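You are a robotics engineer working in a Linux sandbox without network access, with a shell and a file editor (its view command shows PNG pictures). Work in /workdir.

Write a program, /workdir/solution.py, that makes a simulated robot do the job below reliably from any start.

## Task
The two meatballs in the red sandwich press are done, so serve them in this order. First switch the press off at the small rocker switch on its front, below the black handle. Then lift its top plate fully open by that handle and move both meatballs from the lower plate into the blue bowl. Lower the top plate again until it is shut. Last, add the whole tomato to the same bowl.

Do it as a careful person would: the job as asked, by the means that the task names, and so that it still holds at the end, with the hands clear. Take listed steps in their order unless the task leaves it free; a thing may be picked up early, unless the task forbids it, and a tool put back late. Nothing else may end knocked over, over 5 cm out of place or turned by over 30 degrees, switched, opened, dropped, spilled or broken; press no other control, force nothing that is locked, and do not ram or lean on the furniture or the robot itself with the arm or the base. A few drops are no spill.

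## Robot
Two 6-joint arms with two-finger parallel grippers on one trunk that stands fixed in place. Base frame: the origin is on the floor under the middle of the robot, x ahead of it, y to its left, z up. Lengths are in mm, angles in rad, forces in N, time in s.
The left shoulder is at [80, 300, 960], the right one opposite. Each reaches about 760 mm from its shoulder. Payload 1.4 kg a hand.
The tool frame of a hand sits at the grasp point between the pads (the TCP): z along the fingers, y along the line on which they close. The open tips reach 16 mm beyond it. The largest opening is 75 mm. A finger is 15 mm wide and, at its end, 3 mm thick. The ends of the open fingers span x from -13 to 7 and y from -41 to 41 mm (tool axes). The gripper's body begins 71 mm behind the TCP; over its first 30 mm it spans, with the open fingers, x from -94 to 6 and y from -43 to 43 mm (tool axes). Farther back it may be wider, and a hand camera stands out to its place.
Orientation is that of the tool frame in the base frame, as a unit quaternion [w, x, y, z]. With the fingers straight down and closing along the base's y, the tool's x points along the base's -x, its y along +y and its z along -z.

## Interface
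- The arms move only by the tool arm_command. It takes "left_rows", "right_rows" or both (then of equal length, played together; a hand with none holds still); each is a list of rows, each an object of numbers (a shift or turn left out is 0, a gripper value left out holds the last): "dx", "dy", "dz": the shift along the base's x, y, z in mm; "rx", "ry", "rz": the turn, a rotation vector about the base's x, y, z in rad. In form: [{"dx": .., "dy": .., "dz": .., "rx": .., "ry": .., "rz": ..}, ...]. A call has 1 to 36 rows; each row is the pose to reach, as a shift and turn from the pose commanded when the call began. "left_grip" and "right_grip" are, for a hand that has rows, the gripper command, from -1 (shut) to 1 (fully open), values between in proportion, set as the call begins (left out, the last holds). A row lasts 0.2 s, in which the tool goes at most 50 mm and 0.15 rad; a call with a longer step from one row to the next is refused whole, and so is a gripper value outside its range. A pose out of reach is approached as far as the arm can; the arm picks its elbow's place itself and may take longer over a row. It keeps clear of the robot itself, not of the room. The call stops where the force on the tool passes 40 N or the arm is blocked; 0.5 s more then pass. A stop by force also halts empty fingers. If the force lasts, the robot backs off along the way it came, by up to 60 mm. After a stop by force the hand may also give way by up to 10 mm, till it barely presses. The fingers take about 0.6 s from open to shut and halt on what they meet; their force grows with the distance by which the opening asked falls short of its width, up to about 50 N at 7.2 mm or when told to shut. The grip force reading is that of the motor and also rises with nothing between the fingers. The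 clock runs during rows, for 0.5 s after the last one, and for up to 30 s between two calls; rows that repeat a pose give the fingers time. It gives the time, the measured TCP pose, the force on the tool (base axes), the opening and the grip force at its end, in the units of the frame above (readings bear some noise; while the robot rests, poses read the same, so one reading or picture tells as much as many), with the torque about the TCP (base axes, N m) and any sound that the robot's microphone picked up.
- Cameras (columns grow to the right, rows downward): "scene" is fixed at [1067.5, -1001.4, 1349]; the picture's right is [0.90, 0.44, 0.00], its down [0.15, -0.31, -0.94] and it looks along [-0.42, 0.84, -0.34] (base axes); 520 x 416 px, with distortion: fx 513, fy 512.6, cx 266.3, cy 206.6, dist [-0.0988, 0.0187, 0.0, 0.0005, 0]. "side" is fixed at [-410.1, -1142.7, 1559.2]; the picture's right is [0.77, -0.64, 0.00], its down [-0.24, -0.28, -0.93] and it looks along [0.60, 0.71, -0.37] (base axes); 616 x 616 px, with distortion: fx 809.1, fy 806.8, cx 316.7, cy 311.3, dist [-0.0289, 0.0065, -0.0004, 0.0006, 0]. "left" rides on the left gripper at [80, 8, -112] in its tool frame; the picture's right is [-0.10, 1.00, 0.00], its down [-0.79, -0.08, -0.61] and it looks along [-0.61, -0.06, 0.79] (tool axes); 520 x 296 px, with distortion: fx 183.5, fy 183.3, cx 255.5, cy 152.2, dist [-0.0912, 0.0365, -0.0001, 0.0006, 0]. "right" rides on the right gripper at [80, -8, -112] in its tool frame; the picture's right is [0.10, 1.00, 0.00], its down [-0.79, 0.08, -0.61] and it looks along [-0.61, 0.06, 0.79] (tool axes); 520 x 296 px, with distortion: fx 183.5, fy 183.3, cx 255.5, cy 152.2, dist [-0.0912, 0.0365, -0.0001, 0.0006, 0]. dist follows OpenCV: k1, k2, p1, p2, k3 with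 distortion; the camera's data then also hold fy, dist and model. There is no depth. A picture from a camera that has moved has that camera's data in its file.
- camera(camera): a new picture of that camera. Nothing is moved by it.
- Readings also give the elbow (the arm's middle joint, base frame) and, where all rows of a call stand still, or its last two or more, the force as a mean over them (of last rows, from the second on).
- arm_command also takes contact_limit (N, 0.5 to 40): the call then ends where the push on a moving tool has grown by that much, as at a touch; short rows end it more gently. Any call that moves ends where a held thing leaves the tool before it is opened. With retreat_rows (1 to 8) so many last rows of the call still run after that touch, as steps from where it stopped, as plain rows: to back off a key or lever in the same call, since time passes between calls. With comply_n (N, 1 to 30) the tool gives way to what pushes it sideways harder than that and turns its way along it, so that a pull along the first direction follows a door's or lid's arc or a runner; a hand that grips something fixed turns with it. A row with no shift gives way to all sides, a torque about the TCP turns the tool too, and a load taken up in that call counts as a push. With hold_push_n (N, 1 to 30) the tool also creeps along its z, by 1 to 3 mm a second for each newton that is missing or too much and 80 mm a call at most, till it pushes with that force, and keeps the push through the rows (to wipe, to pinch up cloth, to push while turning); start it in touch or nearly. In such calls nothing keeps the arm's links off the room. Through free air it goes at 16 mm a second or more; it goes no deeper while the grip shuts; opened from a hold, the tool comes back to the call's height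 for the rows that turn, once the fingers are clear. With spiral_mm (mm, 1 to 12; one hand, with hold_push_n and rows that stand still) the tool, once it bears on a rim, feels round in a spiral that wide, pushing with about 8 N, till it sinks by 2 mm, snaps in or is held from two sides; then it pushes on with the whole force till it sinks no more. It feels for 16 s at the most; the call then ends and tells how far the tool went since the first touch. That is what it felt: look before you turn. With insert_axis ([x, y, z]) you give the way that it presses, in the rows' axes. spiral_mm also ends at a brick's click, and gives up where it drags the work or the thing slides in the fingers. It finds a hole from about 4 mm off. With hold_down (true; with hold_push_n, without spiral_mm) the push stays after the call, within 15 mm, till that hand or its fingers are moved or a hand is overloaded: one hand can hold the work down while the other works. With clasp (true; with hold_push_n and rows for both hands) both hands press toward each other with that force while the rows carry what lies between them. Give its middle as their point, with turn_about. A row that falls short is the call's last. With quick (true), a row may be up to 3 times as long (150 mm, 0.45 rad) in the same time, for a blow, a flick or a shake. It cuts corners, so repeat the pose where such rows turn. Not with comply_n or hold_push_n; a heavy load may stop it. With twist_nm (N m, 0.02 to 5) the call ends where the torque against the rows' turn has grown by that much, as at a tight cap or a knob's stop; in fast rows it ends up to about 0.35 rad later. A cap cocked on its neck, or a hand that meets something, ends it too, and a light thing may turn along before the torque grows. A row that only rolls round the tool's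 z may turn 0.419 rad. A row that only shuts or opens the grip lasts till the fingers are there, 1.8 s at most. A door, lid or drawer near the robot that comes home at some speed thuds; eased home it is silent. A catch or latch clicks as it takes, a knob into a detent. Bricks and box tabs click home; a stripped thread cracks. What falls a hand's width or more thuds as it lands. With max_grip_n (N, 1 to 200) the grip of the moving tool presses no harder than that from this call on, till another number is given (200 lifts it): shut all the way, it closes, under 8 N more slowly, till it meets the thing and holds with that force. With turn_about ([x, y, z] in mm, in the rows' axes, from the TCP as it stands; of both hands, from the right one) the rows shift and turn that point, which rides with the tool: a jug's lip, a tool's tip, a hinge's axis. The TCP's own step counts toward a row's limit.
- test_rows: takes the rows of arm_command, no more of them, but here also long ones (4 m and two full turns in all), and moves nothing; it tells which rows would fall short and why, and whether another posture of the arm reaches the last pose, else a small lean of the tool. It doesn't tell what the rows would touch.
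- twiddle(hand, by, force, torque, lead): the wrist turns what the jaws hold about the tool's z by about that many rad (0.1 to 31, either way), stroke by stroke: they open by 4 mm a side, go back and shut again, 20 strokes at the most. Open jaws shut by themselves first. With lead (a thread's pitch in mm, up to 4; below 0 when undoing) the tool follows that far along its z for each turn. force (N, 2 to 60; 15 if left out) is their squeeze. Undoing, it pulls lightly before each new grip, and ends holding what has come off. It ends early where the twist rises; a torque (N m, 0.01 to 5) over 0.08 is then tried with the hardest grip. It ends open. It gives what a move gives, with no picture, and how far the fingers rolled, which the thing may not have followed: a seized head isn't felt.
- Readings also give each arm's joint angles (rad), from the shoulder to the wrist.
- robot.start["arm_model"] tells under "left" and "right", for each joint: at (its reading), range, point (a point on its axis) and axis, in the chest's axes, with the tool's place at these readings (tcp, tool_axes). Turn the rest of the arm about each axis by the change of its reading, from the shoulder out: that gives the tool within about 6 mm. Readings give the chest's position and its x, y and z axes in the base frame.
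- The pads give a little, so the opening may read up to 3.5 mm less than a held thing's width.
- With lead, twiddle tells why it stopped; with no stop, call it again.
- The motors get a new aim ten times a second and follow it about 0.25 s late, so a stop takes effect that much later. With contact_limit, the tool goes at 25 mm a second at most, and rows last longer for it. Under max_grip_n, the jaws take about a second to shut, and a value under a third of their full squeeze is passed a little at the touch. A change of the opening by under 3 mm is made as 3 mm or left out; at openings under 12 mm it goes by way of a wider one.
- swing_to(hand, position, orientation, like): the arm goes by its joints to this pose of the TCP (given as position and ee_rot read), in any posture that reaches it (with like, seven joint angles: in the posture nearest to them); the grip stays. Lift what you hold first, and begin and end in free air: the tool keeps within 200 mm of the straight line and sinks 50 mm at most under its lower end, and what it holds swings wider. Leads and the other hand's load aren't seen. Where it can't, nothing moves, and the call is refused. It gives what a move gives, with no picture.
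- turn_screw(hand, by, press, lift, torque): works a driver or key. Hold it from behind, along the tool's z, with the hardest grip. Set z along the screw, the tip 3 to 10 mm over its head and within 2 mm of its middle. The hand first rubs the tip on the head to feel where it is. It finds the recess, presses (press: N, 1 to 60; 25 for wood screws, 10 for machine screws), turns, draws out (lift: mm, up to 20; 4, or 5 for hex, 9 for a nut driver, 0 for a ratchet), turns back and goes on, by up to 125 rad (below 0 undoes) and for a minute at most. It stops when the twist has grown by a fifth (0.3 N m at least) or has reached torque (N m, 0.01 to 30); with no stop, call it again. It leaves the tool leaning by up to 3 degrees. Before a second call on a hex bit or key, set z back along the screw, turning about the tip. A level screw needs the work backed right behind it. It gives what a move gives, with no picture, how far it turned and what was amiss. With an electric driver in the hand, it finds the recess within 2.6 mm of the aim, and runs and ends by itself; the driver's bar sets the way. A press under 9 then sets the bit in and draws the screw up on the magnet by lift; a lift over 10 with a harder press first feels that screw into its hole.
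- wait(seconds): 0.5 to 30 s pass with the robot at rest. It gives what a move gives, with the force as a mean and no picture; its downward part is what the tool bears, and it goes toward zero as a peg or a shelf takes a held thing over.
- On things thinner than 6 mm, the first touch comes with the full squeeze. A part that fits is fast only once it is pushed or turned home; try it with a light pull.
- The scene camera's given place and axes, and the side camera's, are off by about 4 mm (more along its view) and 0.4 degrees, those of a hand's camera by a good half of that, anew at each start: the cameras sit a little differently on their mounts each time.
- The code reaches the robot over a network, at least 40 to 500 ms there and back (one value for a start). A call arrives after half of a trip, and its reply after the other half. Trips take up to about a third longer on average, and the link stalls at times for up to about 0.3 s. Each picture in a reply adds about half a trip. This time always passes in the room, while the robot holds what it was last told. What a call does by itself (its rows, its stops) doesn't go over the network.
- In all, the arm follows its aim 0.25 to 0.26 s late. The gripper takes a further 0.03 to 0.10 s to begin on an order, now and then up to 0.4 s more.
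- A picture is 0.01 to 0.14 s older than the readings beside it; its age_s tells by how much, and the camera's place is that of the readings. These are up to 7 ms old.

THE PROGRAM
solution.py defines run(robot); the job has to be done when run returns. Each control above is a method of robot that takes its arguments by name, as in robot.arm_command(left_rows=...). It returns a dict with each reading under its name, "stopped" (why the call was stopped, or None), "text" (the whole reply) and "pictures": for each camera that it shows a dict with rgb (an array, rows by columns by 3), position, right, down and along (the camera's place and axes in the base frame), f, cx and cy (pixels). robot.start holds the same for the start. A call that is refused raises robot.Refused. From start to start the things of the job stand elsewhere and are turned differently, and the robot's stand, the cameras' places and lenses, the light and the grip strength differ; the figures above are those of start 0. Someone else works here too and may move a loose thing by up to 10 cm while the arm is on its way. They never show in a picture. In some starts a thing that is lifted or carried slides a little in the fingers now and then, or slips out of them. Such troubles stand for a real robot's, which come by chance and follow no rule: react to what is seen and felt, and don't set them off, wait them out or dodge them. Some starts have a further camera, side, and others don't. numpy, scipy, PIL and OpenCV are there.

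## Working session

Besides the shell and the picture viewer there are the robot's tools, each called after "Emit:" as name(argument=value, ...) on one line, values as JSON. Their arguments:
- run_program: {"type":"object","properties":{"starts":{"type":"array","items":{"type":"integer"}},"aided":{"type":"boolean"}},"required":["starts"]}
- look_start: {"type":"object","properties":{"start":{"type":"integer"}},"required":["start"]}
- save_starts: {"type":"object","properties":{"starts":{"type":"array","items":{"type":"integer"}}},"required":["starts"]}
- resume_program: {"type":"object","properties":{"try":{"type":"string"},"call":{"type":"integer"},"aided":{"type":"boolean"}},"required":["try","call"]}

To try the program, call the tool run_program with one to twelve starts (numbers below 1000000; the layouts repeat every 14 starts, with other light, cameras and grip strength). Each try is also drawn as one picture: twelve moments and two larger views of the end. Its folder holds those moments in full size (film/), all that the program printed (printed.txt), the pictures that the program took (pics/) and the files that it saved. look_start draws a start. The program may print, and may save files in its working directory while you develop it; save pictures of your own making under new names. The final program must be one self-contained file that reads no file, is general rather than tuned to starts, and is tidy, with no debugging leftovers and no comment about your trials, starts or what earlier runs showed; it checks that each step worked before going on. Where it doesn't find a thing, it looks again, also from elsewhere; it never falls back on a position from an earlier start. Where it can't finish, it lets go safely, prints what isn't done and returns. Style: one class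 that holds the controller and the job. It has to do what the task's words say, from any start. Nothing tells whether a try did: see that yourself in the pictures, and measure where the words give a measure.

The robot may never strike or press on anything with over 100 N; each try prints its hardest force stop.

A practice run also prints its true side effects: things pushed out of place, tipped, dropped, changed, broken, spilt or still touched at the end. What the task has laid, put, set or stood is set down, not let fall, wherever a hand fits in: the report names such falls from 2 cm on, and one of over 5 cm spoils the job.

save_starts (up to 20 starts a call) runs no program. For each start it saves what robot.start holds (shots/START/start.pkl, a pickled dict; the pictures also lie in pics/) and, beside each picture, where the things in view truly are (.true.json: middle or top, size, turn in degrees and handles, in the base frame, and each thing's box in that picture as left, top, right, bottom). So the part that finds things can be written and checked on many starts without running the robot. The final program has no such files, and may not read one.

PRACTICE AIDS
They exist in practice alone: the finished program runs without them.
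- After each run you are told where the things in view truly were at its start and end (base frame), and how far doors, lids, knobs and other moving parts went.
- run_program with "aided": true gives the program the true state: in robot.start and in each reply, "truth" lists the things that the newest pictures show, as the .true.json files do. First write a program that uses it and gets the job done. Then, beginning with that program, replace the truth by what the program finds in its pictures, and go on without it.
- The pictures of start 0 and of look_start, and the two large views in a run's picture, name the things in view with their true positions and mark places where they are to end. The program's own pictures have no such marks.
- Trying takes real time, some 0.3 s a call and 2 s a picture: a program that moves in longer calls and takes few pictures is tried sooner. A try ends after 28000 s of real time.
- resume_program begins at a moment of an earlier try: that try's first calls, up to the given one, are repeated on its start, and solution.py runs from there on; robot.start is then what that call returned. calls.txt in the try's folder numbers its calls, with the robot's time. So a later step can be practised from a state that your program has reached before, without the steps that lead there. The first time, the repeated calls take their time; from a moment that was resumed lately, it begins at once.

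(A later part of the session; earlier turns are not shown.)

```bash
cd /workdir; ls; wc -l src/*.py job.py; cat build.sh; cat dev/stub.py; cat src/a_geo.py
```

```text
__pycache__
build.sh
dev
job.py
pics
runs
shots
solution.py
src
src_v1
src_v2
src_v3
src_v4
start0
tools
v
   507 src/a_geo.py
   575 src/b_ctl.py
   421 src/c_job.py
  1503 job.py
  3006 total
cd /workdir; cat src/a_geo.py src/b_ctl.py src/c_job.py > job.py
import sys; sys.path.insert(0,'/workdir/dev')
from wrap import *
def run(robot):
    main(robot)
"""Serves the meatballs from the sandwich press, and then the tomato, into the blue bowl.

The outline of the press is matched in every picture. A Kalman filter turns these matches into the
press's pose, its lid angle and the errors of the joint readings and cameras, so that the hands are
steered by where they truly are. Lengths are in mm, angles in rad unless said otherwise.
"""

import itertools

import cv2
import numpy as np
from scipy.linalg import block_diag
from scipy.ndimage import map_coordinates
from scipy.spatial.distance import cdist
from scipy.spatial.transform import Rotation

UP = np.array([0.0, 0.0, 1.0])

# The robot.
HANDS = ("left", "right")
JOINTS = [0, 1, 3, 4, 5, 6]
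FRICTION = np.radians([0.17, 0.55, 0.45, 0.33, 0.3, 0.27])  # how far a joint rests behind its aim
SAG = np.radians([0.3, 0.7, 0.6, 1.2, 0.5, 0.5])  # the most that is made up for of a further lag
READING_ERROR = np.radians([1.2, 2.2, 2.2, 2.8, 2.2, 3.0])
STRETCHED = 0.6  # with less bend in the elbow than this, the forearm follows its motor late
WIDEST = 75.0
ARMS_APART = 25.0  # kept between the arms, on top of the usual distance from things
# A finger's section along the tool's z: z, its far edge in x (the near one is at 7), thickness.
FINGER = np.array([(-62, -62, 25), (-50, -60, 23), (-25, -35, 10), (0, -19, 4.5), (16, -8, 3)], float)

# The press, in its own frame: x along the hinge, y from front to back, z up from the table.
HINGE = np.array([0.0, 118.0, 71.0])
BASE = ((-149.9, -130.0, 7.8), (149.9, 98.8, 45.2), 17.8)  # corner, corner, rounding
LID = ((-148.8, -129.2, 74.1), (148.8, 97.7, 117.9), 19.5)
PLATE_X, PLATE_FRONT, PLATE_BACK, PLATE_TOP = 138.4, -117.9, 85.0, 59.0
BASE_SEAM, LID_SEAM = 44.9, 75.6
BAR = np.array([0.0, -182.9, 85.0])
BAR_RADIUS, HANDLE_X, HANDLE_BEND = 10.3, 105.8, 27.6
BAR_OPENING = 54.0  # fingers this far apart pass between the bar and the lid
ROCKER = np.array([110.3, -140.5, 37.3])  # the upper end of the rocker, where a push switches off
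LAMP = np.array([85.4, -130.4, 25.6])
SHUT, AJAR, OPEN = 0.0, np.radians(8), np.radians(100.6)
USUAL_TABLE = 740.0

# The loose things: colour, and outline as (radius, height over the middle).
RED, DARK, BLUE, BROWN, PALE = range(5)
BALL = 15.5
SHAPES = {
    "bowl": (BLUE, np.array([(27, -28), (29, -24), (41, -14), (48, -1), (52, 14), (55.5, 27.5)])),
    "tomato": (RED, np.array([(15, -25.5), (23, -22), (28.5, -16), (31.8, -8), (32.7, 0), (31.8, 8),
                              (28.5, 16), (23, 22), (15, 25.5)])),
    "meatball": (BROWN, BALL * np.sin(np.linspace(-1.5, 1.5, 13)[:, None] + [np.pi / 2, 0])),
}
MEATBALLS = ("meatball 1", "meatball 2")
ROUGHNESS = {"bowl": 0.8, "tomato": 0.9, "meatball": 1.4}  # how far the true outline may stray
SWELL = {"bowl": 0.7, "tomato": 0.9, "meatball": 3.0}  # how much larger or smaller the thing may look
# How each is taken: the fingers' opening, their force, and where in the tool its middle is to be.
GRASPS = {"meatball": (52.0, 3.0, np.array([-1.0, 0, 6.5])), "tomato": (WIDEST, 4.5, np.array([-4.0, 0, 2]))}

# The filter's state: press (x, y, z, turn), lid angle, joint or camera errors, hand cameras' shifts.
PRESS, LID_ANGLE, STATES = np.arange(4), 4, 35
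ERROR = {name: 5 + 6 * k + np.arange(6) for k, name in enumerate(HANDS + ("scene", "side"))}
MOUNT = {hand: 29 + 3 * k + np.arange(3) for k, hand in enumerate(HANDS)}


# ---- Frames and cameras ----

def norm(v):
    return np.linalg.norm(v, axis=-1)


def unit(v):
    return np.asarray(v, float) / np.maximum(norm(v), 1e-9)[..., None]


def spin(axis, angle):
    """The rotation(s) by angle about a unit axis."""
    cross, angle = np.cross(np.eye(3), axis), np.asarray(angle, float)[..., None, None]
    return np.eye(3) + np.sin(angle) * cross + (1 - np.cos(angle)) * (cross @ cross)


def turn(vector):
    return Rotation.from_rotvec(vector).as_matrix()


def turn_between(a, b):
    """The rotation vector that turns frame a into frame b."""
    return Rotation.from_matrix(b[..., :3, :3] @ np.swapaxes(a[..., :3, :3], -1, -2)).as_rotvec()


def frame(axes=np.eye(3), at=(0, 0, 0)):
    axes, at = np.asarray(axes, float), np.asarray(at, float)
    pose = np.zeros(np.broadcast_shapes(axes.shape[:-2], at.shape[:-1]) + (4, 4))
    pose[..., :3, :3], pose[..., :3, 3], pose[..., 3, 3] = axes, at, 1
    return pose


def frame_of_axes(axes, at):
    return frame(Rotation.from_matrix(np.array(axes, float).T).as_matrix(), at)


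def apply(pose, points):
    points = np.asarray(points, float)
    if points.ndim == 1:
        return pose[..., :3, :3] @ points + pose[..., :3, 3]
    return points @ np.swapaxes(pose[..., :3, :3], -1, -2) + pose[..., None, :3, 3]


def within(pose, points):
    """The points in the coordinates of one frame."""
    return (points - pose[:3, 3]) @ pose[:3, :3]


def aim(yaw, pitch, roll):
    """Tool axes with the fingers heading along yaw, dipping by pitch and rolled about themselves."""
    return spin(UP, yaw) @ spin((0, 1, 0), np.pi / 2 + pitch) @ spin(UP, roll)


def holding(axes, point, offset):
    """The tool pose(s) with these axes that have the point at this offset in the tool."""
    return frame(axes, point - (axes @ np.asarray(offset, float)[..., None])[..., 0])


def grid(*ranges):
    return np.stack(np.meshgrid(*ranges, indexing="ij"), -1).reshape(-1, len(ranges)).astype(float)


def circle(count):
    angles = np.arange(count) * 2 * np.pi / count
    return np.column_stack([np.cos(angles), np.sin(angles)])


def project(view, points):
    """Pixels of points that are given in the camera's frame."""
    depth = np.maximum(points[..., 2], 1e-3)
    x, y = np.clip(points[..., 0] / depth, -4, 4), np.clip(points[..., 1] / depth, -4, 4)
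    k1, k2, p1, p2, k3 = view.get("dist", np.zeros(5))
    r = x * x + y * y
    gain = 1 + r * (k1 + r * (k2 + r * k3))
    x, y = x * gain + 2 * p1 * x * y + p2 * (r + 2 * x * x), y * gain + p1 * (r + 2 * y * y) + 2 * p2 * x * y
    return np.stack([view["f"] * x + view["cx"], view.get("fy", view["f"]) * y + view["cy"]], -1)


def pick_pixels(image, pixels, outside):
    """The image's values at the nearest pixels, or `outside` beyond its border."""
    height, width = image.shape
    col, row = np.rint(pixels[..., 0]).astype(int), np.rint(pixels[..., 1]).astype(int)
    inside = (col > 0) & (col < width - 1) & (row > 0) & (row < height - 1)
    return np.where(inside, image[row.clip(0, height - 1), col.clip(0, width - 1)], outside)


# ---- Arms ----

def arm_of(start, hand):
    """The geometry of one arm in the base frame."""
    model, chest = start["arm_model"][hand], frame_of_axes(start["chest axes"], start["chest position"])
    arm = {key: np.array(model[key], float)[JOINTS] for key in ("at", "range", "point", "axis")}
    point = arm["point"] = apply(chest, arm["point"])
    axis = arm["axis"] = unit(arm["axis"] @ chest[:3, :3].T)
    tool = arm["tool"] = chest @ frame_of_axes(model["tool_axes"], model["tcp"])
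    wrist = point[4] + axis[4] * (axis[4] @ (point[5] - point[4]))
    arm.update(wrist=within(tool, wrist), jut=norm((point[1] - point[0])[:2]), sign=np.ones(6), zero=np.zeros(6),
               lengths=norm(np.diff([point[1], point[2], point[3], wrist], axis=0)))
    plain = inverse(arm, tool)[0]
    arm["sign"] = np.sign(np.diag(inverse(arm, tool_pose(arm, arm["at"] + 0.05 * np.eye(6)))[0] - plain))
    arm["zero"] = arm["at"] - arm["sign"] * plain
    outward = -axis[4] * np.sign(axis[4] @ tool[:3, 0])
    arm["bulk"] = [np.linspace(point[1], point[2], 7), np.linspace(point[2], point[3], 7),
                   np.array([(point[3] + wrist) / 2, wrist + 35 * outward, wrist + 68 * outward])]
    return arm


def link_moves(arm, joints):
    """For each link, the motion that takes it from the model's posture to these joint angles."""
    moves, change = [np.eye(4)], joints - arm["at"]
    for k, (point, axis) in enumerate(zip(arm["point"], arm["axis"])):
        axes = spin(axis, change[..., k])
        moves.append(moves[-1] @ frame(axes, point - axes @ point))
    return moves[1:]


def tool_pose(arm, joints):
    return link_moves(arm, joints)[-1] @ arm["tool"]


def inverse(arm, tool):
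    """The elbow-up joint angles for tool pose(s), and the reach that is left over."""
    upper, fore, hand = arm["lengths"]
    x, y, z = np.moveaxis(apply(tool, arm["wrist"]) - [*arm["point"][0, :2], arm["point"][1, 2]], -1, 0)
    heading = np.arctan2(y, x)
    axes = spin(UP, -heading) @ tool[..., :3, :3]
    pitch, yaw = np.arctan2(-axes[..., 2, 2], axes[..., 0, 2]), np.arcsin(axes[..., 1, 2].clip(-1, 1))
    roll = np.arctan2(axes[..., 1, 0], axes[..., 1, 1])
    out, up = np.hypot(x, y) - arm["jut"] - hand * np.cos(pitch), z + hand * np.sin(pitch)
    bend = np.arccos(np.clip((out ** 2 + up ** 2 - upper ** 2 - fore ** 2) / (2 * upper * fore), -1, 1))
    lift = np.arctan2(up, out) + np.arctan2(fore * np.sin(bend), upper + fore * np.cos(bend))
    plain = np.stack([heading, lift, bend, pitch + lift - bend, yaw, roll], -1)
    return arm["zero"] + arm["sign"] * plain, upper + fore - np.hypot(out, up)


def elbow_bend(arm, joints):
    return (joints[..., 2] - arm["zero"][2]) * arm["sign"][2]


def hand_spheres(width):
    """Spheres (x, y, z, radius) that fill the gripper and its camera, in the tool frame."""
    spheres = [(*centre, 11) for centre in grid(np.linspace(-84, -2, 6), np.linspace(-35, 35, 5), (-72, -91))]
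    spheres += [(-44, 0, z, 32) for z in (-115, -140, -165)] + [(x, 0, -120, 11) for x in (0, 20, 40, 60)]
    spheres += [(80, 0, -114, 20)]
    for z in (14, 8, 2, -4, -11, -19, -28, -39, -52):
        far, radius = np.interp(z, (-62, 0, 16), (-94, -21, -8)), np.interp(z, FINGER[:, 0], FINGER[:, 2]) / 2
        for x in np.linspace(far + radius, 7.5 - radius, 3 if z > 5 else 5):
            spheres += [(x, side * (width / 2 + radius), z, radius) for side in (-1, 1)]
    return np.array(spheres, float)


def arm_spheres(arm, joints, spheres):
    """Centres and radii of spheres that fill the arm and hand at these joint angles."""
    moves = link_moves(arm, joints)
    centres = [apply(move, points) for move, points in zip(moves[1:], arm["bulk"])]
    centres = np.concatenate(centres + [apply(moves[-1] @ arm["tool"], spheres[:, :3])], -2)
    return centres, np.r_[np.full(centres.shape[-2] - len(spheres), 42.0), spheres[:, 3]]


# ---- Shapes ----

def box(low, high, rounding, pose=np.eye(4)):
    """A rounded box: the frame of its middle, the half sizes of its core, and its rounding."""
    low, high = np.array(low, float), np.array(high, float)
    return pose @ frame(at=(low + high) / 2), np.maximum((high - low) / 2 - rounding, 0), rounding


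def box_gap(part, points):
    pose, half, rounding = part
    beyond = np.abs(within(pose, points)) - half
    return norm(np.maximum(beyond, 0)) + np.minimum(beyond.max(-1), 0) - rounding


def ray_gap(part, eye, rays, near, far):
    """By how much each ray misses a rounded box between two distances."""
    pose, half, rounding = part
    eye, rays = within(pose, eye), rays @ pose[:3, :3]
    for _ in range(10):
        middle = np.broadcast_to((near + far) / 2, len(rays))
        point = eye + rays * middle[:, None]
        miss = point - np.clip(point, -half, half)
        past = (miss * rays).sum(1) > 0
        near, far = np.where(past, near, middle), np.where(past, middle, far)
    return norm(miss) - rounding


def bowl_gap(points):
    """Distance from the bowl's wall, for points given from its middle."""
    wall = np.vstack([(0, -23), (22, -22), SHAPES["bowl"][1][2:] - (1.5, 0)])
    flat = np.stack([norm(points[..., :2]), points[..., 2]], -1)
    gaps = [norm(flat - a - np.clip((flat - a) @ step / (step @ step), 0, 1)[..., None] * step)
            for a, step in zip(wall, np.diff(wall, axis=0))]
    return np.min(gaps, 0) - 2


def lid_pose(angle):
    axes = spin((-1, 0, 0), angle)
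    return frame(axes, HINGE - axes @ HINGE)


def press_pose(state):
    return frame(spin(UP, state[3]), state[:3])


def press_parts(angle):
    lid, cut = lid_pose(angle), 0.62 * HANDLE_BEND
    parts = {"base": box(*BASE), "lid": box(*LID, lid),
             "rocker": box(ROCKER + (-8, 0, -21), ROCKER + (8, 12, 1), 1),
             "plate": box((-PLATE_X, PLATE_FRONT, BASE_SEAM - 4), (PLATE_X, PLATE_BACK, PLATE_TOP), 1),
             "top plate": box((-PLATE_X, PLATE_FRONT, PLATE_TOP + 4), (PLATE_X, PLATE_BACK, LID_SEAM + 4), 1, lid),
             "hinge": box((-85, 92, 38), (85, 131, 82), 4)}
    half = np.array([(HANDLE_X, 55, 0), (HANDLE_X, cut, 0), (HANDLE_X - cut, 0, 0)])
    corners = BAR + np.vstack([half, half[::-1] * (-1, 1, 1)])
    for k, (a, step) in enumerate(zip(corners, np.diff(corners, axis=0))):
        pose = lid @ frame(spin(UP, np.arctan2(step[1], step[0])), a + step / 2)
        parts[f"handle {k}"] = pose, np.array([norm(step) / 2, 0, 0]), BAR_RADIUS
    return parts


def kind_of(name):
    return name.split()[0]


def size_of(name):
    """A loose thing's radius and half height."""
    return SHAPES[kind_of(name)][1].max(0)


def round_surface(name):
    """Points all over a loose thing, from its middle."""
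    return np.vstack([np.c_[radius * circle(48), np.full(48, height)] for radius, height in SHAPES[kind_of(name)][1]])


def tube_outline(centres, along, radius, eye):
    """Where lines of sight graze a tube with these centres and directions: points and normals."""
    sight = eye - centres
    across = sight - along * (sight * along).sum(-1, keepdims=True)
    length = np.maximum(norm(across), radius + 1e-3)[:, None]
    aside = np.sqrt(length ** 2 - radius ** 2) * np.cross(along, across)
    normals = np.vstack([(radius * across + side * aside) / length ** 2 for side in (-1, 1)])
    return np.tile(centres, (2, 1)) + radius * normals, normals


def box_outline(part, eye, step):
    """The outline of a rounded box as seen from the eye: points and normals."""
    pose, half, rounding = part
    eye, points, normals = within(pose, eye), [], []
    for signs in grid(*[(-1, 1)] * 3):
        corner = half * signs
        sight, share = unit(eye - corner), min(rounding / norm(eye - corner), 1)
        across = unit(np.cross(sight, (0.1, 0.2, 1)))
        ring = share * sight + np.sqrt(1 - share ** 2) * circle(24) @ [across, np.cross(sight, across)]
        ring = ring[(ring * signs >= 0).all(1)]
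        points.append(corner + rounding * ring)
        normals.append(ring)
        for k in np.flatnonzero((signs > 0) & (half > 2)):
            along = np.eye(3)[k]
            centres = corner - np.arange(0, 2 * half[k], step)[:, None] * along
            point, normal = tube_outline(centres, along, rounding, eye)
            outer = (normal * signs >= -1e-6).all(1)
            points.append(point[outer])
            normals.append(normal[outer])
    return apply(pose, np.vstack(points)), np.vstack(normals) @ pose[:3, :3].T


def handle_outline(lid, eye, step):
    """The outline of the handle as seen from the eye: points and normals."""
    straight, bend = np.arange(step / 2, HANDLE_X - HANDLE_BEND, step), np.linspace(0, np.pi / 2, 7)
    leg = np.arange(HANDLE_BEND + step, 45, step)
    x = np.r_[straight, HANDLE_X - HANDLE_BEND * (1 - np.sin(bend)), np.full(len(leg), HANDLE_X)]
    y = np.r_[0 * straight, HANDLE_BEND * (1 - np.cos(bend)), leg]
    centres = apply(lid, BAR + np.column_stack([np.r_[-x[::-1], x], np.r_[y[::-1], y], np.zeros(2 * len(x))]))
    along = unit(np.gradient(centres, axis=0))
    sideways = np.abs((unit(eye - centres) * along).sum(1)) < 0.95
    return tube_outline(centres[sideways], along[sideways], BAR_RADIUS, eye)


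def seam_lines(pose, height, facing, eye, step):
    """Where a red shell meets its black plate, on the sides that face the eye: points and normals."""
    corners = apply(pose, [(-PLATE_X, PLATE_BACK, height), (-PLATE_X, PLATE_FRONT, height),
                           (PLATE_X, PLATE_FRONT, height), (PLATE_X, PLATE_BACK, height)])
    points, normals, face = [], [], facing * pose[:3, 2]
    for corner, side in zip(corners, np.diff(corners, axis=0)):
        line = corner + np.arange(12, norm(side) - 10, step)[:, None] * unit(side)
        sight, out = unit(eye - line), np.cross(unit(side), pose[:3, 2])
        normal = unit(np.cross(sight, side))
        shown = (sight @ out > 0.25) & (sight @ face > 0.08)
        points.append(line[shown])
        normals.append((normal * np.sign(normal @ (face - out))[:, None])[shown])
    return np.vstack(points), np.vstack(normals)


def press_edges(angle, eye, step=7):
    """The edges of the press that show from the eye: points, normals, colours, and which are on the lid."""
    parts, lid = press_parts(angle), lid_pose(angle)
    points, normals = box_outline(parts["lid"], eye, step)
    upward = normals @ lid[:3, 2]
    grazing = (upward > 0.965) & ((normals - upward[:, None] * lid[:3, 2]) @ (eye - parts["lid"][0][:3, 3]) < 0)
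    edges = []
    for own, colour, on_lid, (points, normals) in (
            (("base",), RED, False, box_outline(parts["base"], eye, step)),
            (("lid",), RED, True, (points[~grazing], normals[~grazing])),
            (("handle",), DARK, True, handle_outline(lid, eye, step)),
            (("base", "plate"), RED, False, seam_lines(np.eye(4), BASE_SEAM, 1, eye, step)),
            (("lid", "top plate"), RED, True, seam_lines(lid, LID_SEAM, -1, eye, step))):
        distance, shown = norm(points - eye), np.ones(len(points), bool)
        inner, outer = unit(points - 2 * normals - eye), unit(points + 0.006 * distance[:, None] * normals - eye)
        for name, part in parts.items():
            if not name.startswith(own):
                alike = len(own) == 1 and (colour == RED) == (name in ("base", "lid", "rocker"))
                shown &= ray_gap(part, eye, inner, 0, distance) > 1
                shown &= ray_gap(part, eye, outer, 0, distance + 500 * alike) > 1
        edges.append((points[shown], normals[shown], np.full(shown.sum(), colour), np.full(shown.sum(), on_lid)))
    return [np.concatenate(column) for column in zip(*edges)]


def round_edges(kind, centre, eye):
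    """The outline of a loose thing as seen from the eye: points (from its middle) and normals."""
    surface, sight = round_surface(kind), unit(centre - eye)
    across = unit(np.cross(sight, UP + 1e-4))
    normals = circle(48) @ [across, np.cross(sight, across)]
    rays = surface + centre - eye
    points = surface[np.argmax((rays / (rays @ sight)[:, None]) @ normals.T, 0)]
    sharp = (points[:, 2] > 20) | (kind != "bowl")  # the bowl's wall mirrors the table, so only its rim counts
    return points[sharp], normals[sharp]


def finger_edges(width):
    """The edges of the fingers that their own camera sees sharply, in the tool frame: points and normals."""
    lines = (((7, 1.3, 12), (7, 6.15, -14), (0, 1, 0)), ((7, 10.2, -24), (7, 18.6, -44), (0, 1, 0)),
             ((-19.1, 0, 0), (-35.2, 0, -25), (0, -1, 0)))
    points = np.vstack([np.linspace(a, b, 8) for a, b, _ in lines]) + (0, width / 2, 0)
    normals = np.repeat([normal for _, _, normal in lines], 8, axis=0)
    return np.vstack([points, points * (1, -1, 1)]), np.vstack([normals, normals * (1, -1, 1)])


# ---- Pictures ----

def colour_maps(rgb):
    """For each colour, a level that grows with it and the pixels that have it, after white balance."""
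    image = rgb.astype(np.float32)
    palest = image.min(2)
    white = image[palest >= np.percentile(palest, 85)].mean(0)
    r, g, b = np.moveaxis(image * np.clip(white.mean() / white, 0.8, 1.25), -1, 0)
    bright = np.maximum(np.maximum(r, g), b)
    red, warmth = r - g - 0.6 * np.abs(g - b), (r - g) / (bright + 25)
    return (np.stack([red, -bright, b - 1.3 * r, 200 * warmth]),
            np.stack([red > 0.28 * bright + 6, (bright < 120) & (red < 0.2 * bright + 10),
                      (b - r > 0.15 * bright + 4) & (b >= g - 2) | (bright < 30) & (b > r - 4),
                      (warmth > 0.18) & (warmth < 0.5), (palest > 75) & (palest > 0.65 * bright)]))


def hull_mask(view, points, grow):
    """The pixels covered by the convex hull of points in the camera's frame."""
    mask = np.zeros(view["rgb"].shape[:2], np.uint8)
    points = points[points[:, 2] > 0.1 * norm(points)]
    if len(points) > 2:
        hull = cv2.convexHull(np.rint(project(view, points)).astype(np.int32))
        cv2.fillConvexPoly(mask, hull, 1)
        cv2.polylines(mask, [hull], True, 1, 2 * grow + 1)
    return mask > 0


def edge_shifts(view, hidden, pixels, across, colours, reach):
    """For each expected edge: how far off the picture has it, whether it has it, whether it can be seen."""
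    steps = np.arange(-reach - 3, reach + 3.01, 0.5)
    line = pixels[:, None] + across[:, None] * steps[:, None]
    where = [np.broadcast_to(colours[:, None], line.shape[:2]), line[..., 1], line[..., 0]]
    level, coloured = (map_coordinates(view[key], where, float, order=1, mode="nearest") for key in ("level", "has"))
    blind = pick_pixels(hidden, line, True)
    inner = (level[:, :-12] + level[:, 2:-10] + level[:, 3:-9]) / 3
    outer = (level[:, 12:] + level[:, 10:-2] + level[:, 9:-3]) / 3
    slope, steps = level[:, 4:-8] - level[:, 8:-4], steps[6:-6]
    good = (inner - outer > 0.33 * np.abs(inner) + 7) & (slope > 6) & (coloured[:, :-12] + coloured[:, 2:-10] > 0.9)
    good &= ~(blind[:, :-12] | blind[:, 6:-6] | blind[:, 12:])
    good[:, 1:-1] &= (slope[:, 1:-1] >= slope[:, :-2]) & (slope[:, 1:-1] > slope[:, 2:])
    score = (good * np.sqrt(np.abs(slope)) * np.exp(-0.5 * (steps / reach) ** 2))[:, 1:-1]
    rows, best = np.arange(len(pixels)), score.argmax(1) + 1
    before, peak, after = slope[rows, best - 1], slope[rows, best], slope[rows, best + 1]
    shift = steps[best] + 0.25 * np.clip((before - after) / np.minimum(before - 2 * peak + after, -1e-6), -1, 1)
    middle = blind.shape[1] // 2
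    return shift, score.max(1) > 0, ~blind[:, middle - 6:middle + 7].any(1)


def fit_edges(view, hidden, model, prior, cov, free, guess=None, noise=2.5, roughness=0.6):
    """A robust Kalman update that lays a model's edges on the picture's.

    model(state) gives the edges' colours and a function that places their points, moved out along
    their normals by a given length, in the camera's frame for any state near by. Returns the state,
    its covariance, the number of points that match and their share of those that can be seen.
    """
    state, known, reach = (prior if guess is None else guess).copy(), np.linalg.inv(cov), None
    for _ in range(12):
        colours, place = model(state)
        points = place(state, 0)
        if len(points) < 8:
            return prior, cov, 0, 0.0
        pixels = project(view, points)
        across = unit(project(view, place(state, 0.3)) - pixels)
        slopes = np.zeros((len(points), len(state)))
        for k in free:
            nudged = state + 1e-5 * (np.arange(len(state)) == k)
            slopes[:, k] = ((project(view, place(nudged, 0)) - pixels) * across).sum(1) / 1e-5
        spread = np.sqrt(((slopes @ cov) * slopes).sum(1))[~pick_pixels(hidden, pixels, True)]
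        if len(spread) < 8:
            return prior, cov, 0, 0.0
        blur = np.hypot(0.5, roughness * view["f"] / norm(points))
        settled = reach is not None and reach <= 4
        reach = np.clip(3 * np.percentile(spread, 75), 4, 30) if reach is None else max(0.65 * reach, 3.5)
        shift, found, seen = edge_shifts(view, hidden, pixels, across, colours, np.rint(max(reach, 2.5 * np.median(blur))))
        change = np.zeros(len(state))
        for tolerance in (0.6, 0.36, 0.24, 0.15, 0.15):
            misfit = (shift - slopes @ change) / np.maximum(tolerance * reach, 1.5 * blur)
            weight = found / (1 + misfit ** 2) ** 2 / (noise * blur) ** 2
            information = known + slopes.T @ (slopes * weight[:, None])
            change = np.linalg.solve(information, slopes.T @ (weight * shift) + known @ (prior - state))
        state += change
        if settled:
            break
    matches = (found & seen & (np.abs(shift - slopes @ change) < 2.2 * blur)).sum()
    return state, np.linalg.inv(information), matches, matches / max(seen.sum(), 1)


def blob_scores(view, hidden, camera, kind, centres):
    """For each place: how much it looks like this kind of thing, with its colour within and not around it,
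    how much of what lies around it is pale, and how much of it is in sight."""
    colour, (radius, height) = SHAPES[kind][0], size_of(kind)
    sight = unit(centres - camera[:3, 3])
    across = unit(np.cross(sight, UP + 1e-4))
    tall = np.hypot(radius * sight[:, 2], height * norm(sight[:, :2]))
    axes = np.stack([radius * across, tall[:, None] * np.cross(sight, across)], 1)
    inner, outer = (project(view, within(camera, centres[:, None] + pattern @ axes))
                    for pattern in (np.vstack([0.3 * circle(5), 0.75 * circle(12)]), 1.45 * circle(16)))

    def share(pixels, has, least=0.6):
        seen = ~pick_pixels(hidden, pixels, True)
        return (pick_pixels(view["has"][has], pixels, False) & seen).mean(1) / np.maximum(seen.mean(1), least)

    in_sight = 1 - pick_pixels(hidden, inner, True).mean(1)
    return share(inner, colour) - share(outer, colour), share(outer, PALE, 1), in_sight
```

```bash
cd /workdir; sed -n 1,420p src/b_ctl.py
```

```text
class Server:
    """The controller and the job. The left hand works the lid, the right hand does the rest."""

    def __init__(self, robot):
        self.robot, self.reading = robot, robot.start
        self.arms = {hand: arm_of(robot.start, hand) for hand in HANDS}
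        self.angles = {hand: arm["at"] for hand, arm in self.arms.items()}  # as read
        self.aims = dict(self.angles)  # as commanded
        self.mounts = {hand: np.linalg.inv(arm["tool"]) @ self.given_pose(robot.start["pictures"][hand])
                       for hand, arm in self.arms.items()}
        self.fixed_cameras = [name for name in ("scene", "side") if name in robot.start["pictures"]]
        self.state = np.zeros(STATES)
        self.state[2], self.state[LID_ANGLE] = USUAL_TABLE, AJAR
        self.cov = np.diag(np.r_[1, 1, 1, 1, 0.03, READING_ERROR, READING_ERROR,
                                 np.tile([0.007, 0.007, 0.007, 4, 4, 4], 2), np.full(6, 2.2)] ** 2)
        self.press_found = False
        self.things = {}  # the middle of each loose thing, where it was last seen
        self.spreads = {}  # the covariances of those places
        self.mistakes = []  # places where the thing that is being sought turned out not to be
        self.hand = "right"  # the hand at work; the other one is parked or steadies the lid
        self.held, self.hold = None, None  # what it holds, and where in the tool that is
        self.taken_from = None
        self.lid_aim = None  # the lid angle that the left hand is aimed at, while it holds the bar
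        self.random = np.random.default_rng(0)

    # ---- What is known ----

    @staticmethod
    def given_pose(picture):
        return frame_of_axes([picture[key] for key in ("right", "down", "along")], picture["position"])

    def joints(self, hand):
        return self.angles[hand] + self.state[ERROR[hand]]

    def tool(self, hand):
        return tool_pose(self.arms[hand], self.joints(hand))

    def width(self, hand):
        return self.reading[f"{hand}_grip_width"]

    def on_handle(self, hand):
        return hand == "left" and self.lid_aim is not None

    def press(self):
        return press_pose(self.state)

    def mount(self, hand, state):
        return frame(at=state[MOUNT[hand]]) @ self.mounts[hand]

    def camera_pose(self, view, state):
        name, error = view["name"], state[ERROR[view["name"]]]
        if name in HANDS:
            return tool_pose(self.arms[name], view["joints"] + error) @ self.mount(name, state)
        return frame(turn(error[:3]) @ view["given"][:3, :3], view["given"][:3, 3] + error[3:])

    def doubt(self, index, spread):
        """Makes some of the filter's states less certain."""
        self.cov[index, index] += np.square(spread)

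    # ---- Seeing ----

    def view_of(self, camera, picture):
        """A picture with its colour maps and the pixels that the robot covers."""
        view = dict(picture, name=camera, given=self.given_pose(picture), aligned=False)
        view["level"], view["has"] = colour_maps(view["rgb"])
        covered = np.zeros(view["rgb"].shape[:2], np.uint8)
        if camera in HANDS:
            read = view["given"] @ np.linalg.inv(self.mounts[camera])
            view["joints"] = self.angles[camera] = inverse(self.arms[camera], read)[0]
            covered |= self.gripper_mask(view, camera, self.width(camera))
        pose = self.camera_pose(view, self.state)
        for hand in set(HANDS) - {camera}:
            centres, radii = arm_spheres(self.arms[hand], self.joints(hand), hand_spheres(self.width(hand)))
            for centre, radius in zip(within(pose, centres), radii):
                if centre[2] > 0.4 * norm(centre):
                    pixel = np.rint(project(view, centre)).astype(int).tolist()
                    cv2.circle(covered, pixel, int(view["f"] * (radius + 8) / centre[2]), 1, -1)
        view["robot"] = covered > 0
        return view

    def gripper_mask(self, view, hand, width):
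        """The pixels that a hand covers in its own camera."""
        mount = self.mount(hand, self.state)
        mask = hull_mask(view, within(mount, grid((8, -94), (-45, 45), (-62, -101))), 4)
        for side, pair in itertools.product((-1, 1), zip(FINGER, FINGER[1:])):
            corners = [(x, side * (width / 2 + y), z) for z, far, thick in pair for x in (7.5, far) for y in (0, thick)]
            mask |= hull_mask(view, within(mount, np.array(corners)), 3)
        return mask

    def things_mask(self, view, names):
        """The pixels that these loose things cover."""
        pose, mask = self.camera_pose(view, self.state), np.zeros_like(view["robot"])
        for name in names:
            centre = self.held_place() if name == self.held else self.things[name]
            mask |= hull_mask(view, within(pose, centre + round_surface(name)), 3)
        return mask

    def fit_press(self, view, prior, cov, guess=None):
        def model(state):
            eye = within(press_pose(state), self.camera_pose(view, state)[:3, 3])
            points, normals, colours, on_lid = press_edges(state[LID_ANGLE], eye)

            def place(other, out):
                moved = points + out * normals
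                moved[on_lid] = apply(lid_pose(other[LID_ANGLE] - state[LID_ANGLE]), moved[on_lid])
                return within(self.camera_pose(view, other), apply(press_pose(other), moved))
            return colours, place

        hidden = view["robot"] | self.things_mask(view, self.things)
        free = np.r_[PRESS, LID_ANGLE, ERROR[view["name"]], MOUNT.get(view["name"], PRESS[:0])]
        return fit_edges(view, hidden, model, prior, cov, free, guess)

    def align(self, view):
        """Corrects the filter by the press's edges in a picture, from ever wider guesses if need be."""
        state, cov, matches, share = self.fit_press(view, self.state, self.cov)
        wide, error = self.cov.copy(), ERROR[view["name"]]
        for _ in range(0 if share >= 0.5 else 8 if matches else 3):
            wide[error, error] += 0.012 ** 2 * (view["name"] in HANDS)
            fit = self.fit_press(view, self.state, wide, self.random.multivariate_normal(self.state, wide))
            if fit[2] >= max(40, matches) and fit[3] >= 0.6:
                state, cov, matches, share = fit
                break
        view["aligned"] = matches >= 25 and share >= 0.4
        if view["aligned"]:
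            self.state, self.cov = state, cov

    def align_fingers(self, view):
        """Corrects a hand camera's place on the hand by where it sees the open fingers."""
        hand = view["name"]
        points, normals = finger_edges(self.width(hand))

        def model(_):
            return np.full(len(points), DARK), lambda state, out: within(self.mount(hand, state), points + out * normals)

        state, cov, matches, _ = fit_edges(view, np.zeros_like(view["robot"]), model, self.state, self.cov,
                                           MOUNT[hand], noise=4)
        if matches >= 30:
            self.state, self.cov = state, cov

    def look(self, camera):
        if camera in HANDS and elbow_bend(self.arms[camera], self.angles[camera]) < STRETCHED:
            self.take_in(camera, self.robot.wait(seconds=1))
        view = self.view_of(camera, self.robot.camera(camera=camera)["pictures"][camera])
        if camera in HANDS and self.width(camera) > WIDEST - 1 and not self.held:
            self.align_fingers(view)
        if self.press_found:
            self.align(view)
        return view

    def search_press(self, view):
        """Looks for the press at every large red patch of a picture, turned every way."""
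        camera, guesses = self.camera_pose(view, self.state), []
        eye, red = camera[:3, 3], view["has"][RED] & ~view["robot"]
        places = grid(np.arange(200, 1000, 25), np.arange(-600, 601, 25), [USUAL_TABLE + 80])
        pixels = project(view, within(camera, places[:, None] + grid(*[(-70, -25, 25, 70)] * 2, (-40, 30))))
        redness = pick_pixels(red, pixels, False).mean(1) * (norm(places - eye) > 150)
        for _ in range(2):
            middle = places[redness.argmax()]
            if redness.max() < 0.15:
                break
            redness[norm(places - middle) < 250] = 0
            along_sight = (middle - eye) / min(middle[2] - eye[2], -150) * np.array([-60, -30, 0, 30, 60])[:, None]
            origins = (middle - 80 * UP + along_sight[:, None] + grid(*[np.arange(-105, 106, 15)] * 2, [0])).reshape(-1, 3)
            for yaw in np.radians(np.arange(0, 360, 10)):
                pose = frame(spin(UP, yaw), middle - 80 * UP)
                points, normals, colours, _ = press_edges(self.state[LID_ANGLE], within(pose, eye), 22)
                hits = []
                for out in (-9, 9):
                    pixels = project(view, within(camera, origins[:, None] + (points + out * normals) @ pose[:3, :3].T))
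                    hit = np.where(colours == RED, *(pick_pixels(view["has"][k], pixels, False) for k in (RED, DARK)))
                    hits.append(np.where(pick_pixels(view["robot"], pixels, True), 0.3, hit))
                score = (hits[0] * (1 - hits[1])).mean(1)
                guesses.append((score.max(), *origins[score.argmax()], yaw))
        cov, fits = self.cov.copy(), []
        cov[PRESS], cov[:, PRESS] = 0, 0
        cov[PRESS, PRESS] = np.square([20, 20, 20, 0.1])
        for guess in sorted(guesses, reverse=True)[:6]:
            fits.append(self.fit_press(view, np.r_[guess[1:], self.state[len(PRESS):]], cov))
        state, cov, matches, share = max(fits, key=lambda fit: fit[2] * fit[3], default=(None, None, 0, 0))
        if matches >= 90 and share >= 0.55:
            self.state, self.cov, self.press_found = state, cov, True
        return self.press_found

    def cover(self, view, name):
        """The pixels where something else may hide a thing, or be taken for it."""
        camera = self.camera_pose(view, self.state)
        others = self.things_mask(view, set(self.things) - {name, "bowl"})
        hidden = view["robot"] | others & ~(view["has"][BLUE] & (name == "bowl"))
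        if name != "bowl" and "bowl" in self.things:
            wall = within(camera, self.things["bowl"] + round_surface("bowl"))
            hidden |= hull_mask(view, wall, 0) & ~hull_mask(view, wall[-48:], 0)
        for part in (press_parts(self.state[LID_ANGLE])[key] for key in ("base", "lid") if name == "tomato"):
            corners = apply(self.press() @ part[0], grid(*[(-1, 1)] * 3) * (part[1] + 0.8 * part[2]))
            hidden |= hull_mask(view, within(camera, np.linspace(corners[:, None], corners, 8).reshape(-1, 3)), 2)
        return hidden

    def fit_round(self, view, name, place, spread):
        """A thing's middle and its covariance, if the picture has its outline and colour near a place, or None."""
        kind, camera, hidden = kind_of(name), self.camera_pose(view, self.state), self.cover(view, name)

        def model(state):
            points, normals = round_edges(kind, state[:3], camera[:3, 3])
            return (np.full(len(points), SHAPES[kind][0]),
                    lambda other, out: within(camera, other[:3] + points + (other[3] + out) * normals))

        state, cov, matches, share = fit_edges(view, hidden, model, np.append(place, 0),
                                               block_diag(spread, SWELL[kind] ** 2), range(4), roughness=ROUGHNESS[kind])
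        place, swell = state[:3], state[3]
        if matches < 12 or share < 0.45 or swell < -3 or blob_scores(view, hidden, camera, kind, place[None])[0] < 0.35:
            return None
        return place, cov[:2, :2] + np.eye(2) * (1 + 0.008 * norm(place - camera[:3, 3])) ** 2

    def measure(self, view, name, place, spread):
        """Notes a resting thing's place if the picture shows it near a place with this covariance."""
        on_plate = name in MEATBALLS and not self.in_bowl(place)
        found = self.fit_round(view, name, place, block_diag(spread, (1.5 if on_plate else 3.5) ** 2))
        if found:
            for content in self.served() if name == "bowl" else ():
                self.things[content] = self.things[content] + found[0] - self.things[name]
            self.things[name], self.spreads[name] = found
        return bool(found)

    def see_held(self, view):
        """Corrects where in the hand the held thing is."""
        tool = self.tool(self.hand)
        found = self.fit_round(view, self.held, self.held_place(), tool[:3, :3] * (16, 2, 16) @ tool[:3, :3].T)
        if found:
            self.hold = within(tool, found[0]) * (1, 0, 1)

    def spot(self, view, name, places):
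        """Notes a thing's place if the picture shows it at one of these."""
        camera = self.camera_pose(view, self.state)
        scores, pale, _ = blob_scores(view, self.cover(view, name), camera, kind_of(name), places)
        scores[unit(camera[:3, 3] - places)[:, 2] < 0.17] = 0  # too flat a view to tell how far it is
        scores[(places[:, 2] < self.state[2] + BALL + 1) & (pale < 0.65)] = 0  # not on the table top
        scores -= 0.3 * sum(norm(places - mistake) < 30 for mistake in self.mistakes)
        places, scores = places[scores > 0.55], scores[scores > 0.55]
        scores *= self.past_press(camera[:3, 3], places)
        if not scores.any():
            return False
        best = places[(scores > scores.max() - 0.07) & (norm(places - places[scores.argmax()]) < size_of(name)[0])]
        return self.measure(view, name, best.mean(0), 64 * np.eye(2))

    def past_press(self, eye, places):
        """Which places are not behind the press, as seen from the eye."""
        eye, places, parts = within(self.press(), eye), within(self.press(), places), press_parts(self.state[LID_ANGLE])
        return np.min([ray_gap(parts[name], eye, unit(places - eye), 0, norm(places - eye))
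                       for name in ("base", "lid")], 0) > 0

    def resting_height(self, name, places, beneath=()):
        """How high the middle of a thing lies at these places: on the table, the plate, the bowl or things in it."""
        radius, height = size_of(name)
        heights = np.full(len(places), self.state[2] + height)
        if name == "bowl":
            return heights
        x, y, _ = within(self.press(), places).T
        heights[(np.abs(x) < PLATE_X) & (y > PLATE_FRONT) & (y < PLATE_BACK)] += PLATE_TOP
        if "bowl" in self.things:
            out, steps = norm((places - self.things["bowl"])[:, :2]), np.arange(0, 50, 2)
            gaps = bowl_gap(grid(steps, [0], np.arange(60, -24, -1) + radius - height)).reshape(len(steps), -1)
            heights[out < 48] = self.things["bowl"][2] + np.interp(out[out < 48], steps, 60 - (gaps < radius).argmax(1))
        for other in beneath:
            apart = norm((places - self.things[other])[:, :2]) / (radius + BALL)
            over = self.things[other][2] + (height + BALL) * np.sqrt(np.maximum(1 - apart ** 2, 0))
            heights = np.where(apart < 0.9, np.maximum(heights, over), heights)
        return heights

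    def bearers(self, name):
        """The things that this one stays on top of: the tomato does on the meatballs, which roll off each other."""
        return set(self.served()) - {name} if name == "tomato" else ()

    def resting_places(self, name, around, reach):
        """The places near a point where a thing could lie."""
        radius = size_of(name)[0]
        steps = np.arange(-reach, reach + 1, radius / (6 if reach < 200 else 3.5))
        places = grid(steps + around[0], steps + around[1], [0])
        beyond = (np.abs(within(self.press(), places)[:, :2] - (0, -15)) - (150, 115)).max(1)
        places = places[(beyond > 0.5 * radius) | (beyond < -12) & (name in MEATBALLS)]
        if name != "bowl" and "bowl" in self.things:
            out = norm((places - self.things["bowl"])[:, :2])
            places = places[(out < 30) | (out > 35 + radius)]  # nothing stays on the bowl's wall
        places[:, 2] = self.resting_height(name, places, self.bearers(name))
        return places

    def in_bowl(self, point):
        return "bowl" in self.things and norm((point - self.things["bowl"])[:2]) < 45

    def served(self):
        """The things that were last seen in the bowl."""
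        return [name for name, at in self.things.items() if name not in ("bowl", self.held) and self.in_bowl(at)]

    def confirm(self, view, name):
        """Whether the picture shows a thing at its last place."""
        place = self.things[name].copy()
        if name not in self.served():
            place[2] = self.resting_height(name, place[None])[0]
        return self.measure(view, name, place, self.spreads[name])

    def spot_near(self, view, name):
        return self.spot(view, name, self.resting_places(name, self.things[name], 130))

    def spot_anywhere(self, view, name):
        return self.spot(view, name, self.resting_places(name, (620, 0), 480))

    def gone(self, view, name):
        """Whether the picture plainly shows that a thing is no longer at its last place."""
        camera, steps = self.camera_pose(view, self.state), np.linspace(-0.5, 0.5, 3) * size_of(name)[0]
        places = self.things[name] + grid(steps, steps, steps)
        scores, _, in_sight = blob_scores(view, self.cover(view, name), camera, kind_of(name), places)
        return in_sight.min() > 0.6 and scores.max() < 0.25 and self.past_press(camera[:3, 3], places).all()

    def notice_moves(self, view):
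        """Finds those things again that are gone from their places. Returns whether there were any."""
        return any([self.gone(view, name) and self.spot_near(view, name)
                    for name in sorted(set(self.things) - {self.held, *self.served()})])

    # ---- Planning ----

    def solve(self, hand, tools, margin=0.0):
        """The joint angles for tool pose(s), and whether the arm can take them with this margin."""
        arm = self.arms[hand]
        joints, spare = inverse(arm, tools)
        read = joints - self.state[ERROR[hand]]
        inside = ((read > arm["range"][:, 0] + margin) & (read < arm["range"][:, 1] - margin)).all(-1)
        return joints, inside & (spare > 0.3) & (elbow_bend(arm, read) > 0.24 + margin)

    def room(self, hand, joints, width, ignore=(), lid_angle=None):
        """The least distance of the arm, the hand and what it holds from everything else."""
        spheres = hand_spheres(width)
        if self.held and hand == self.hand and "held" not in ignore:
            spheres = np.vstack([spheres, (*self.hold, size_of(self.held)[0])])
        centres, radii = arm_spheres(self.arms[hand], joints, spheres)
        gap, on_press = centres[..., 2] - self.state[2], within(self.press(), centres)
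        if self.press_found:
            near = box_gap(box((-150, -195, 0), (150, 240, 385), 0), on_press) < radii + 50
            parts = press_parts(self.state[LID_ANGLE] if lid_angle is None else lid_angle)
            gap[near] = np.min([gap[near]] + [box_gap(parts[name], on_press[near]) for name in parts
                                              if name not in ignore], 0)
        for name in set(self.things) - {self.held, *ignore}:
            away = norm(centres - self.things[name]) - size_of(name)[0]
            if name == "bowl":
                near = away < radii + 50
                away[near] = bowl_gap(centres[near] - self.things[name])
            gap = np.minimum(gap, away)
        other = HANDS[hand == "left"]
        others, sizes = arm_spheres(self.arms[other], self.joints(other), hand_spheres(WIDEST)[::4])
        apart = (cdist(centres.reshape(-1, 3), others) - sizes).min(1).reshape(gap.shape) - ARMS_APART
        return (np.minimum(gap, apart) - radii).min(-1)

    def route(self, hand, goal, width):
        """The shortest of some paths to these joint angles that keeps its distance from everything."""
        arm, start, vias = self.arms[hand], self.joints(hand), []
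        for tool in tool_pose(arm, np.array([start, goal])):
            inward = unit((arm["point"][0] - tool[:3, 3]) * (1, 1, 0))
            shifts = grid((0, 30, 70, 120, 190), (0, 50, 110), (0, 50))[1:] @ [UP, inward, -tool[:3, 2]]
            joints, possible = self.solve(hand, frame(at=shifts) @ tool, 0.02)
            vias.append([[]] + [[via] for via in joints[possible]])
        routes = [np.array([start, *a, *b, goal]) for a, b in itertools.product(*vias)]
        lever = np.array([500, 500, 400, 250, 200, 90])
        routes.sort(key=lambda route: norm(np.diff(route, axis=0) * lever).sum())
        ends, best = self.room(hand, np.array([start, goal]), width), (-np.inf, None)
        for route in routes[:12] + routes[12::max(len(routes) // 150, 1)]:
            along = np.r_[0, np.cumsum(norm(np.diff(route, axis=0) * lever) + 1e-6)]
            steps = np.union1d(np.arange(0, along[-1], 15), along)
            path = np.column_stack([np.interp(steps, along, column) for column in route.T])
            wanted = np.minimum(np.minimum(ends[0] - 2 + 0.1 * steps, ends[1] - 2 + 0.1 * (along[-1] - steps)), 22)
            slack = (self.room(hand, path, width) - wanted).min()
            if slack > best[0]:
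                best = slack, path
            if slack >= 0:
                break
        if best[0] < -8:
            raise RuntimeError(f"no free way for the {hand} hand")
        return best[1]

    def search(self, low, high, merit):
        """The parameters within bounds that have the most merit, and that merit, by differential evolution."""
        options = self.random.uniform(low, high, (1500, len(low)))
        merits = merit(options)
        best = np.argsort(-merits)[:80]
        options, merits = options[best], merits[best]
        for _ in range(40):
            leader = options[np.argsort(-merits)[self.random.integers(16, size=80)]]
            a, b = self.random.permutation(options), self.random.permutation(options)
            trials = np.clip(options + self.random.uniform(0.3, 0.9, (80, 1)) * (leader - options + a - b), low, high)
            tried = merit(trials)
            options, merits = np.where((tried > merits)[:, None], trials, options), np.maximum(tried, merits)
        return options[merits.argmax()], merits.max()

    def room_at(self, hand, tools, width, ignore):
        """The room that an arm has at these tool poses; far below nothing where it can't take them."""
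        joints, possible = self.solve(hand, tools, 0.07)
        room = np.full(len(tools), -1000.0)
        room[possible] = self.room(hand, joints[possible], width, ignore)
        return room

    def stretch(self, hand, tools):
        """By how much the elbow is straighter than is good at these tool poses."""
        arm = self.arms[hand]
        return np.maximum(STRETCHED - elbow_bend(arm, inverse(arm, tools)[0] - self.state[ERROR[hand]]), 0)

    def heading_to(self, hand, point):
        return np.arctan2(*(point - self.arms[hand]["point"][0])[1::-1])

    # ---- Moving ----

    def extra_lag(self, hand):
        """How much farther the joints are behind their aims than friction explains."""
        lag = self.aims[hand] - self.angles[hand]
        return lag - np.clip(lag, -FRICTION, FRICTION)

    def follow(self, hand, path, pace, **options):
        """Moves the arm along true joint angles, by at most `pace` mm a row. Returns why it stopped, if it did."""
        arm = self.arms[hand]
        tools, bend = tool_pose(arm, path), elbow_bend(arm, path - self.state[ERROR[hand]])
        needs = [norm(np.diff(tools[:, :3, 3], axis=0)) / pace + 1e-6,
                 norm(turn_between(tools[:-1], tools[1:])) / min(0.005 * pace, 0.11),
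                 np.abs(np.diff(bend)) / np.interp(bend[1:], (STRETCHED, 2 * STRETCHED), (0.028, 0.25))]
        along = np.r_[0, np.cumsum(np.max(needs, 0))]
        steps = np.r_[0, np.cumsum(np.convolve(np.ones(int(along[-1]) + 1), np.ones(2 + (along[-1] > 4))))]
```

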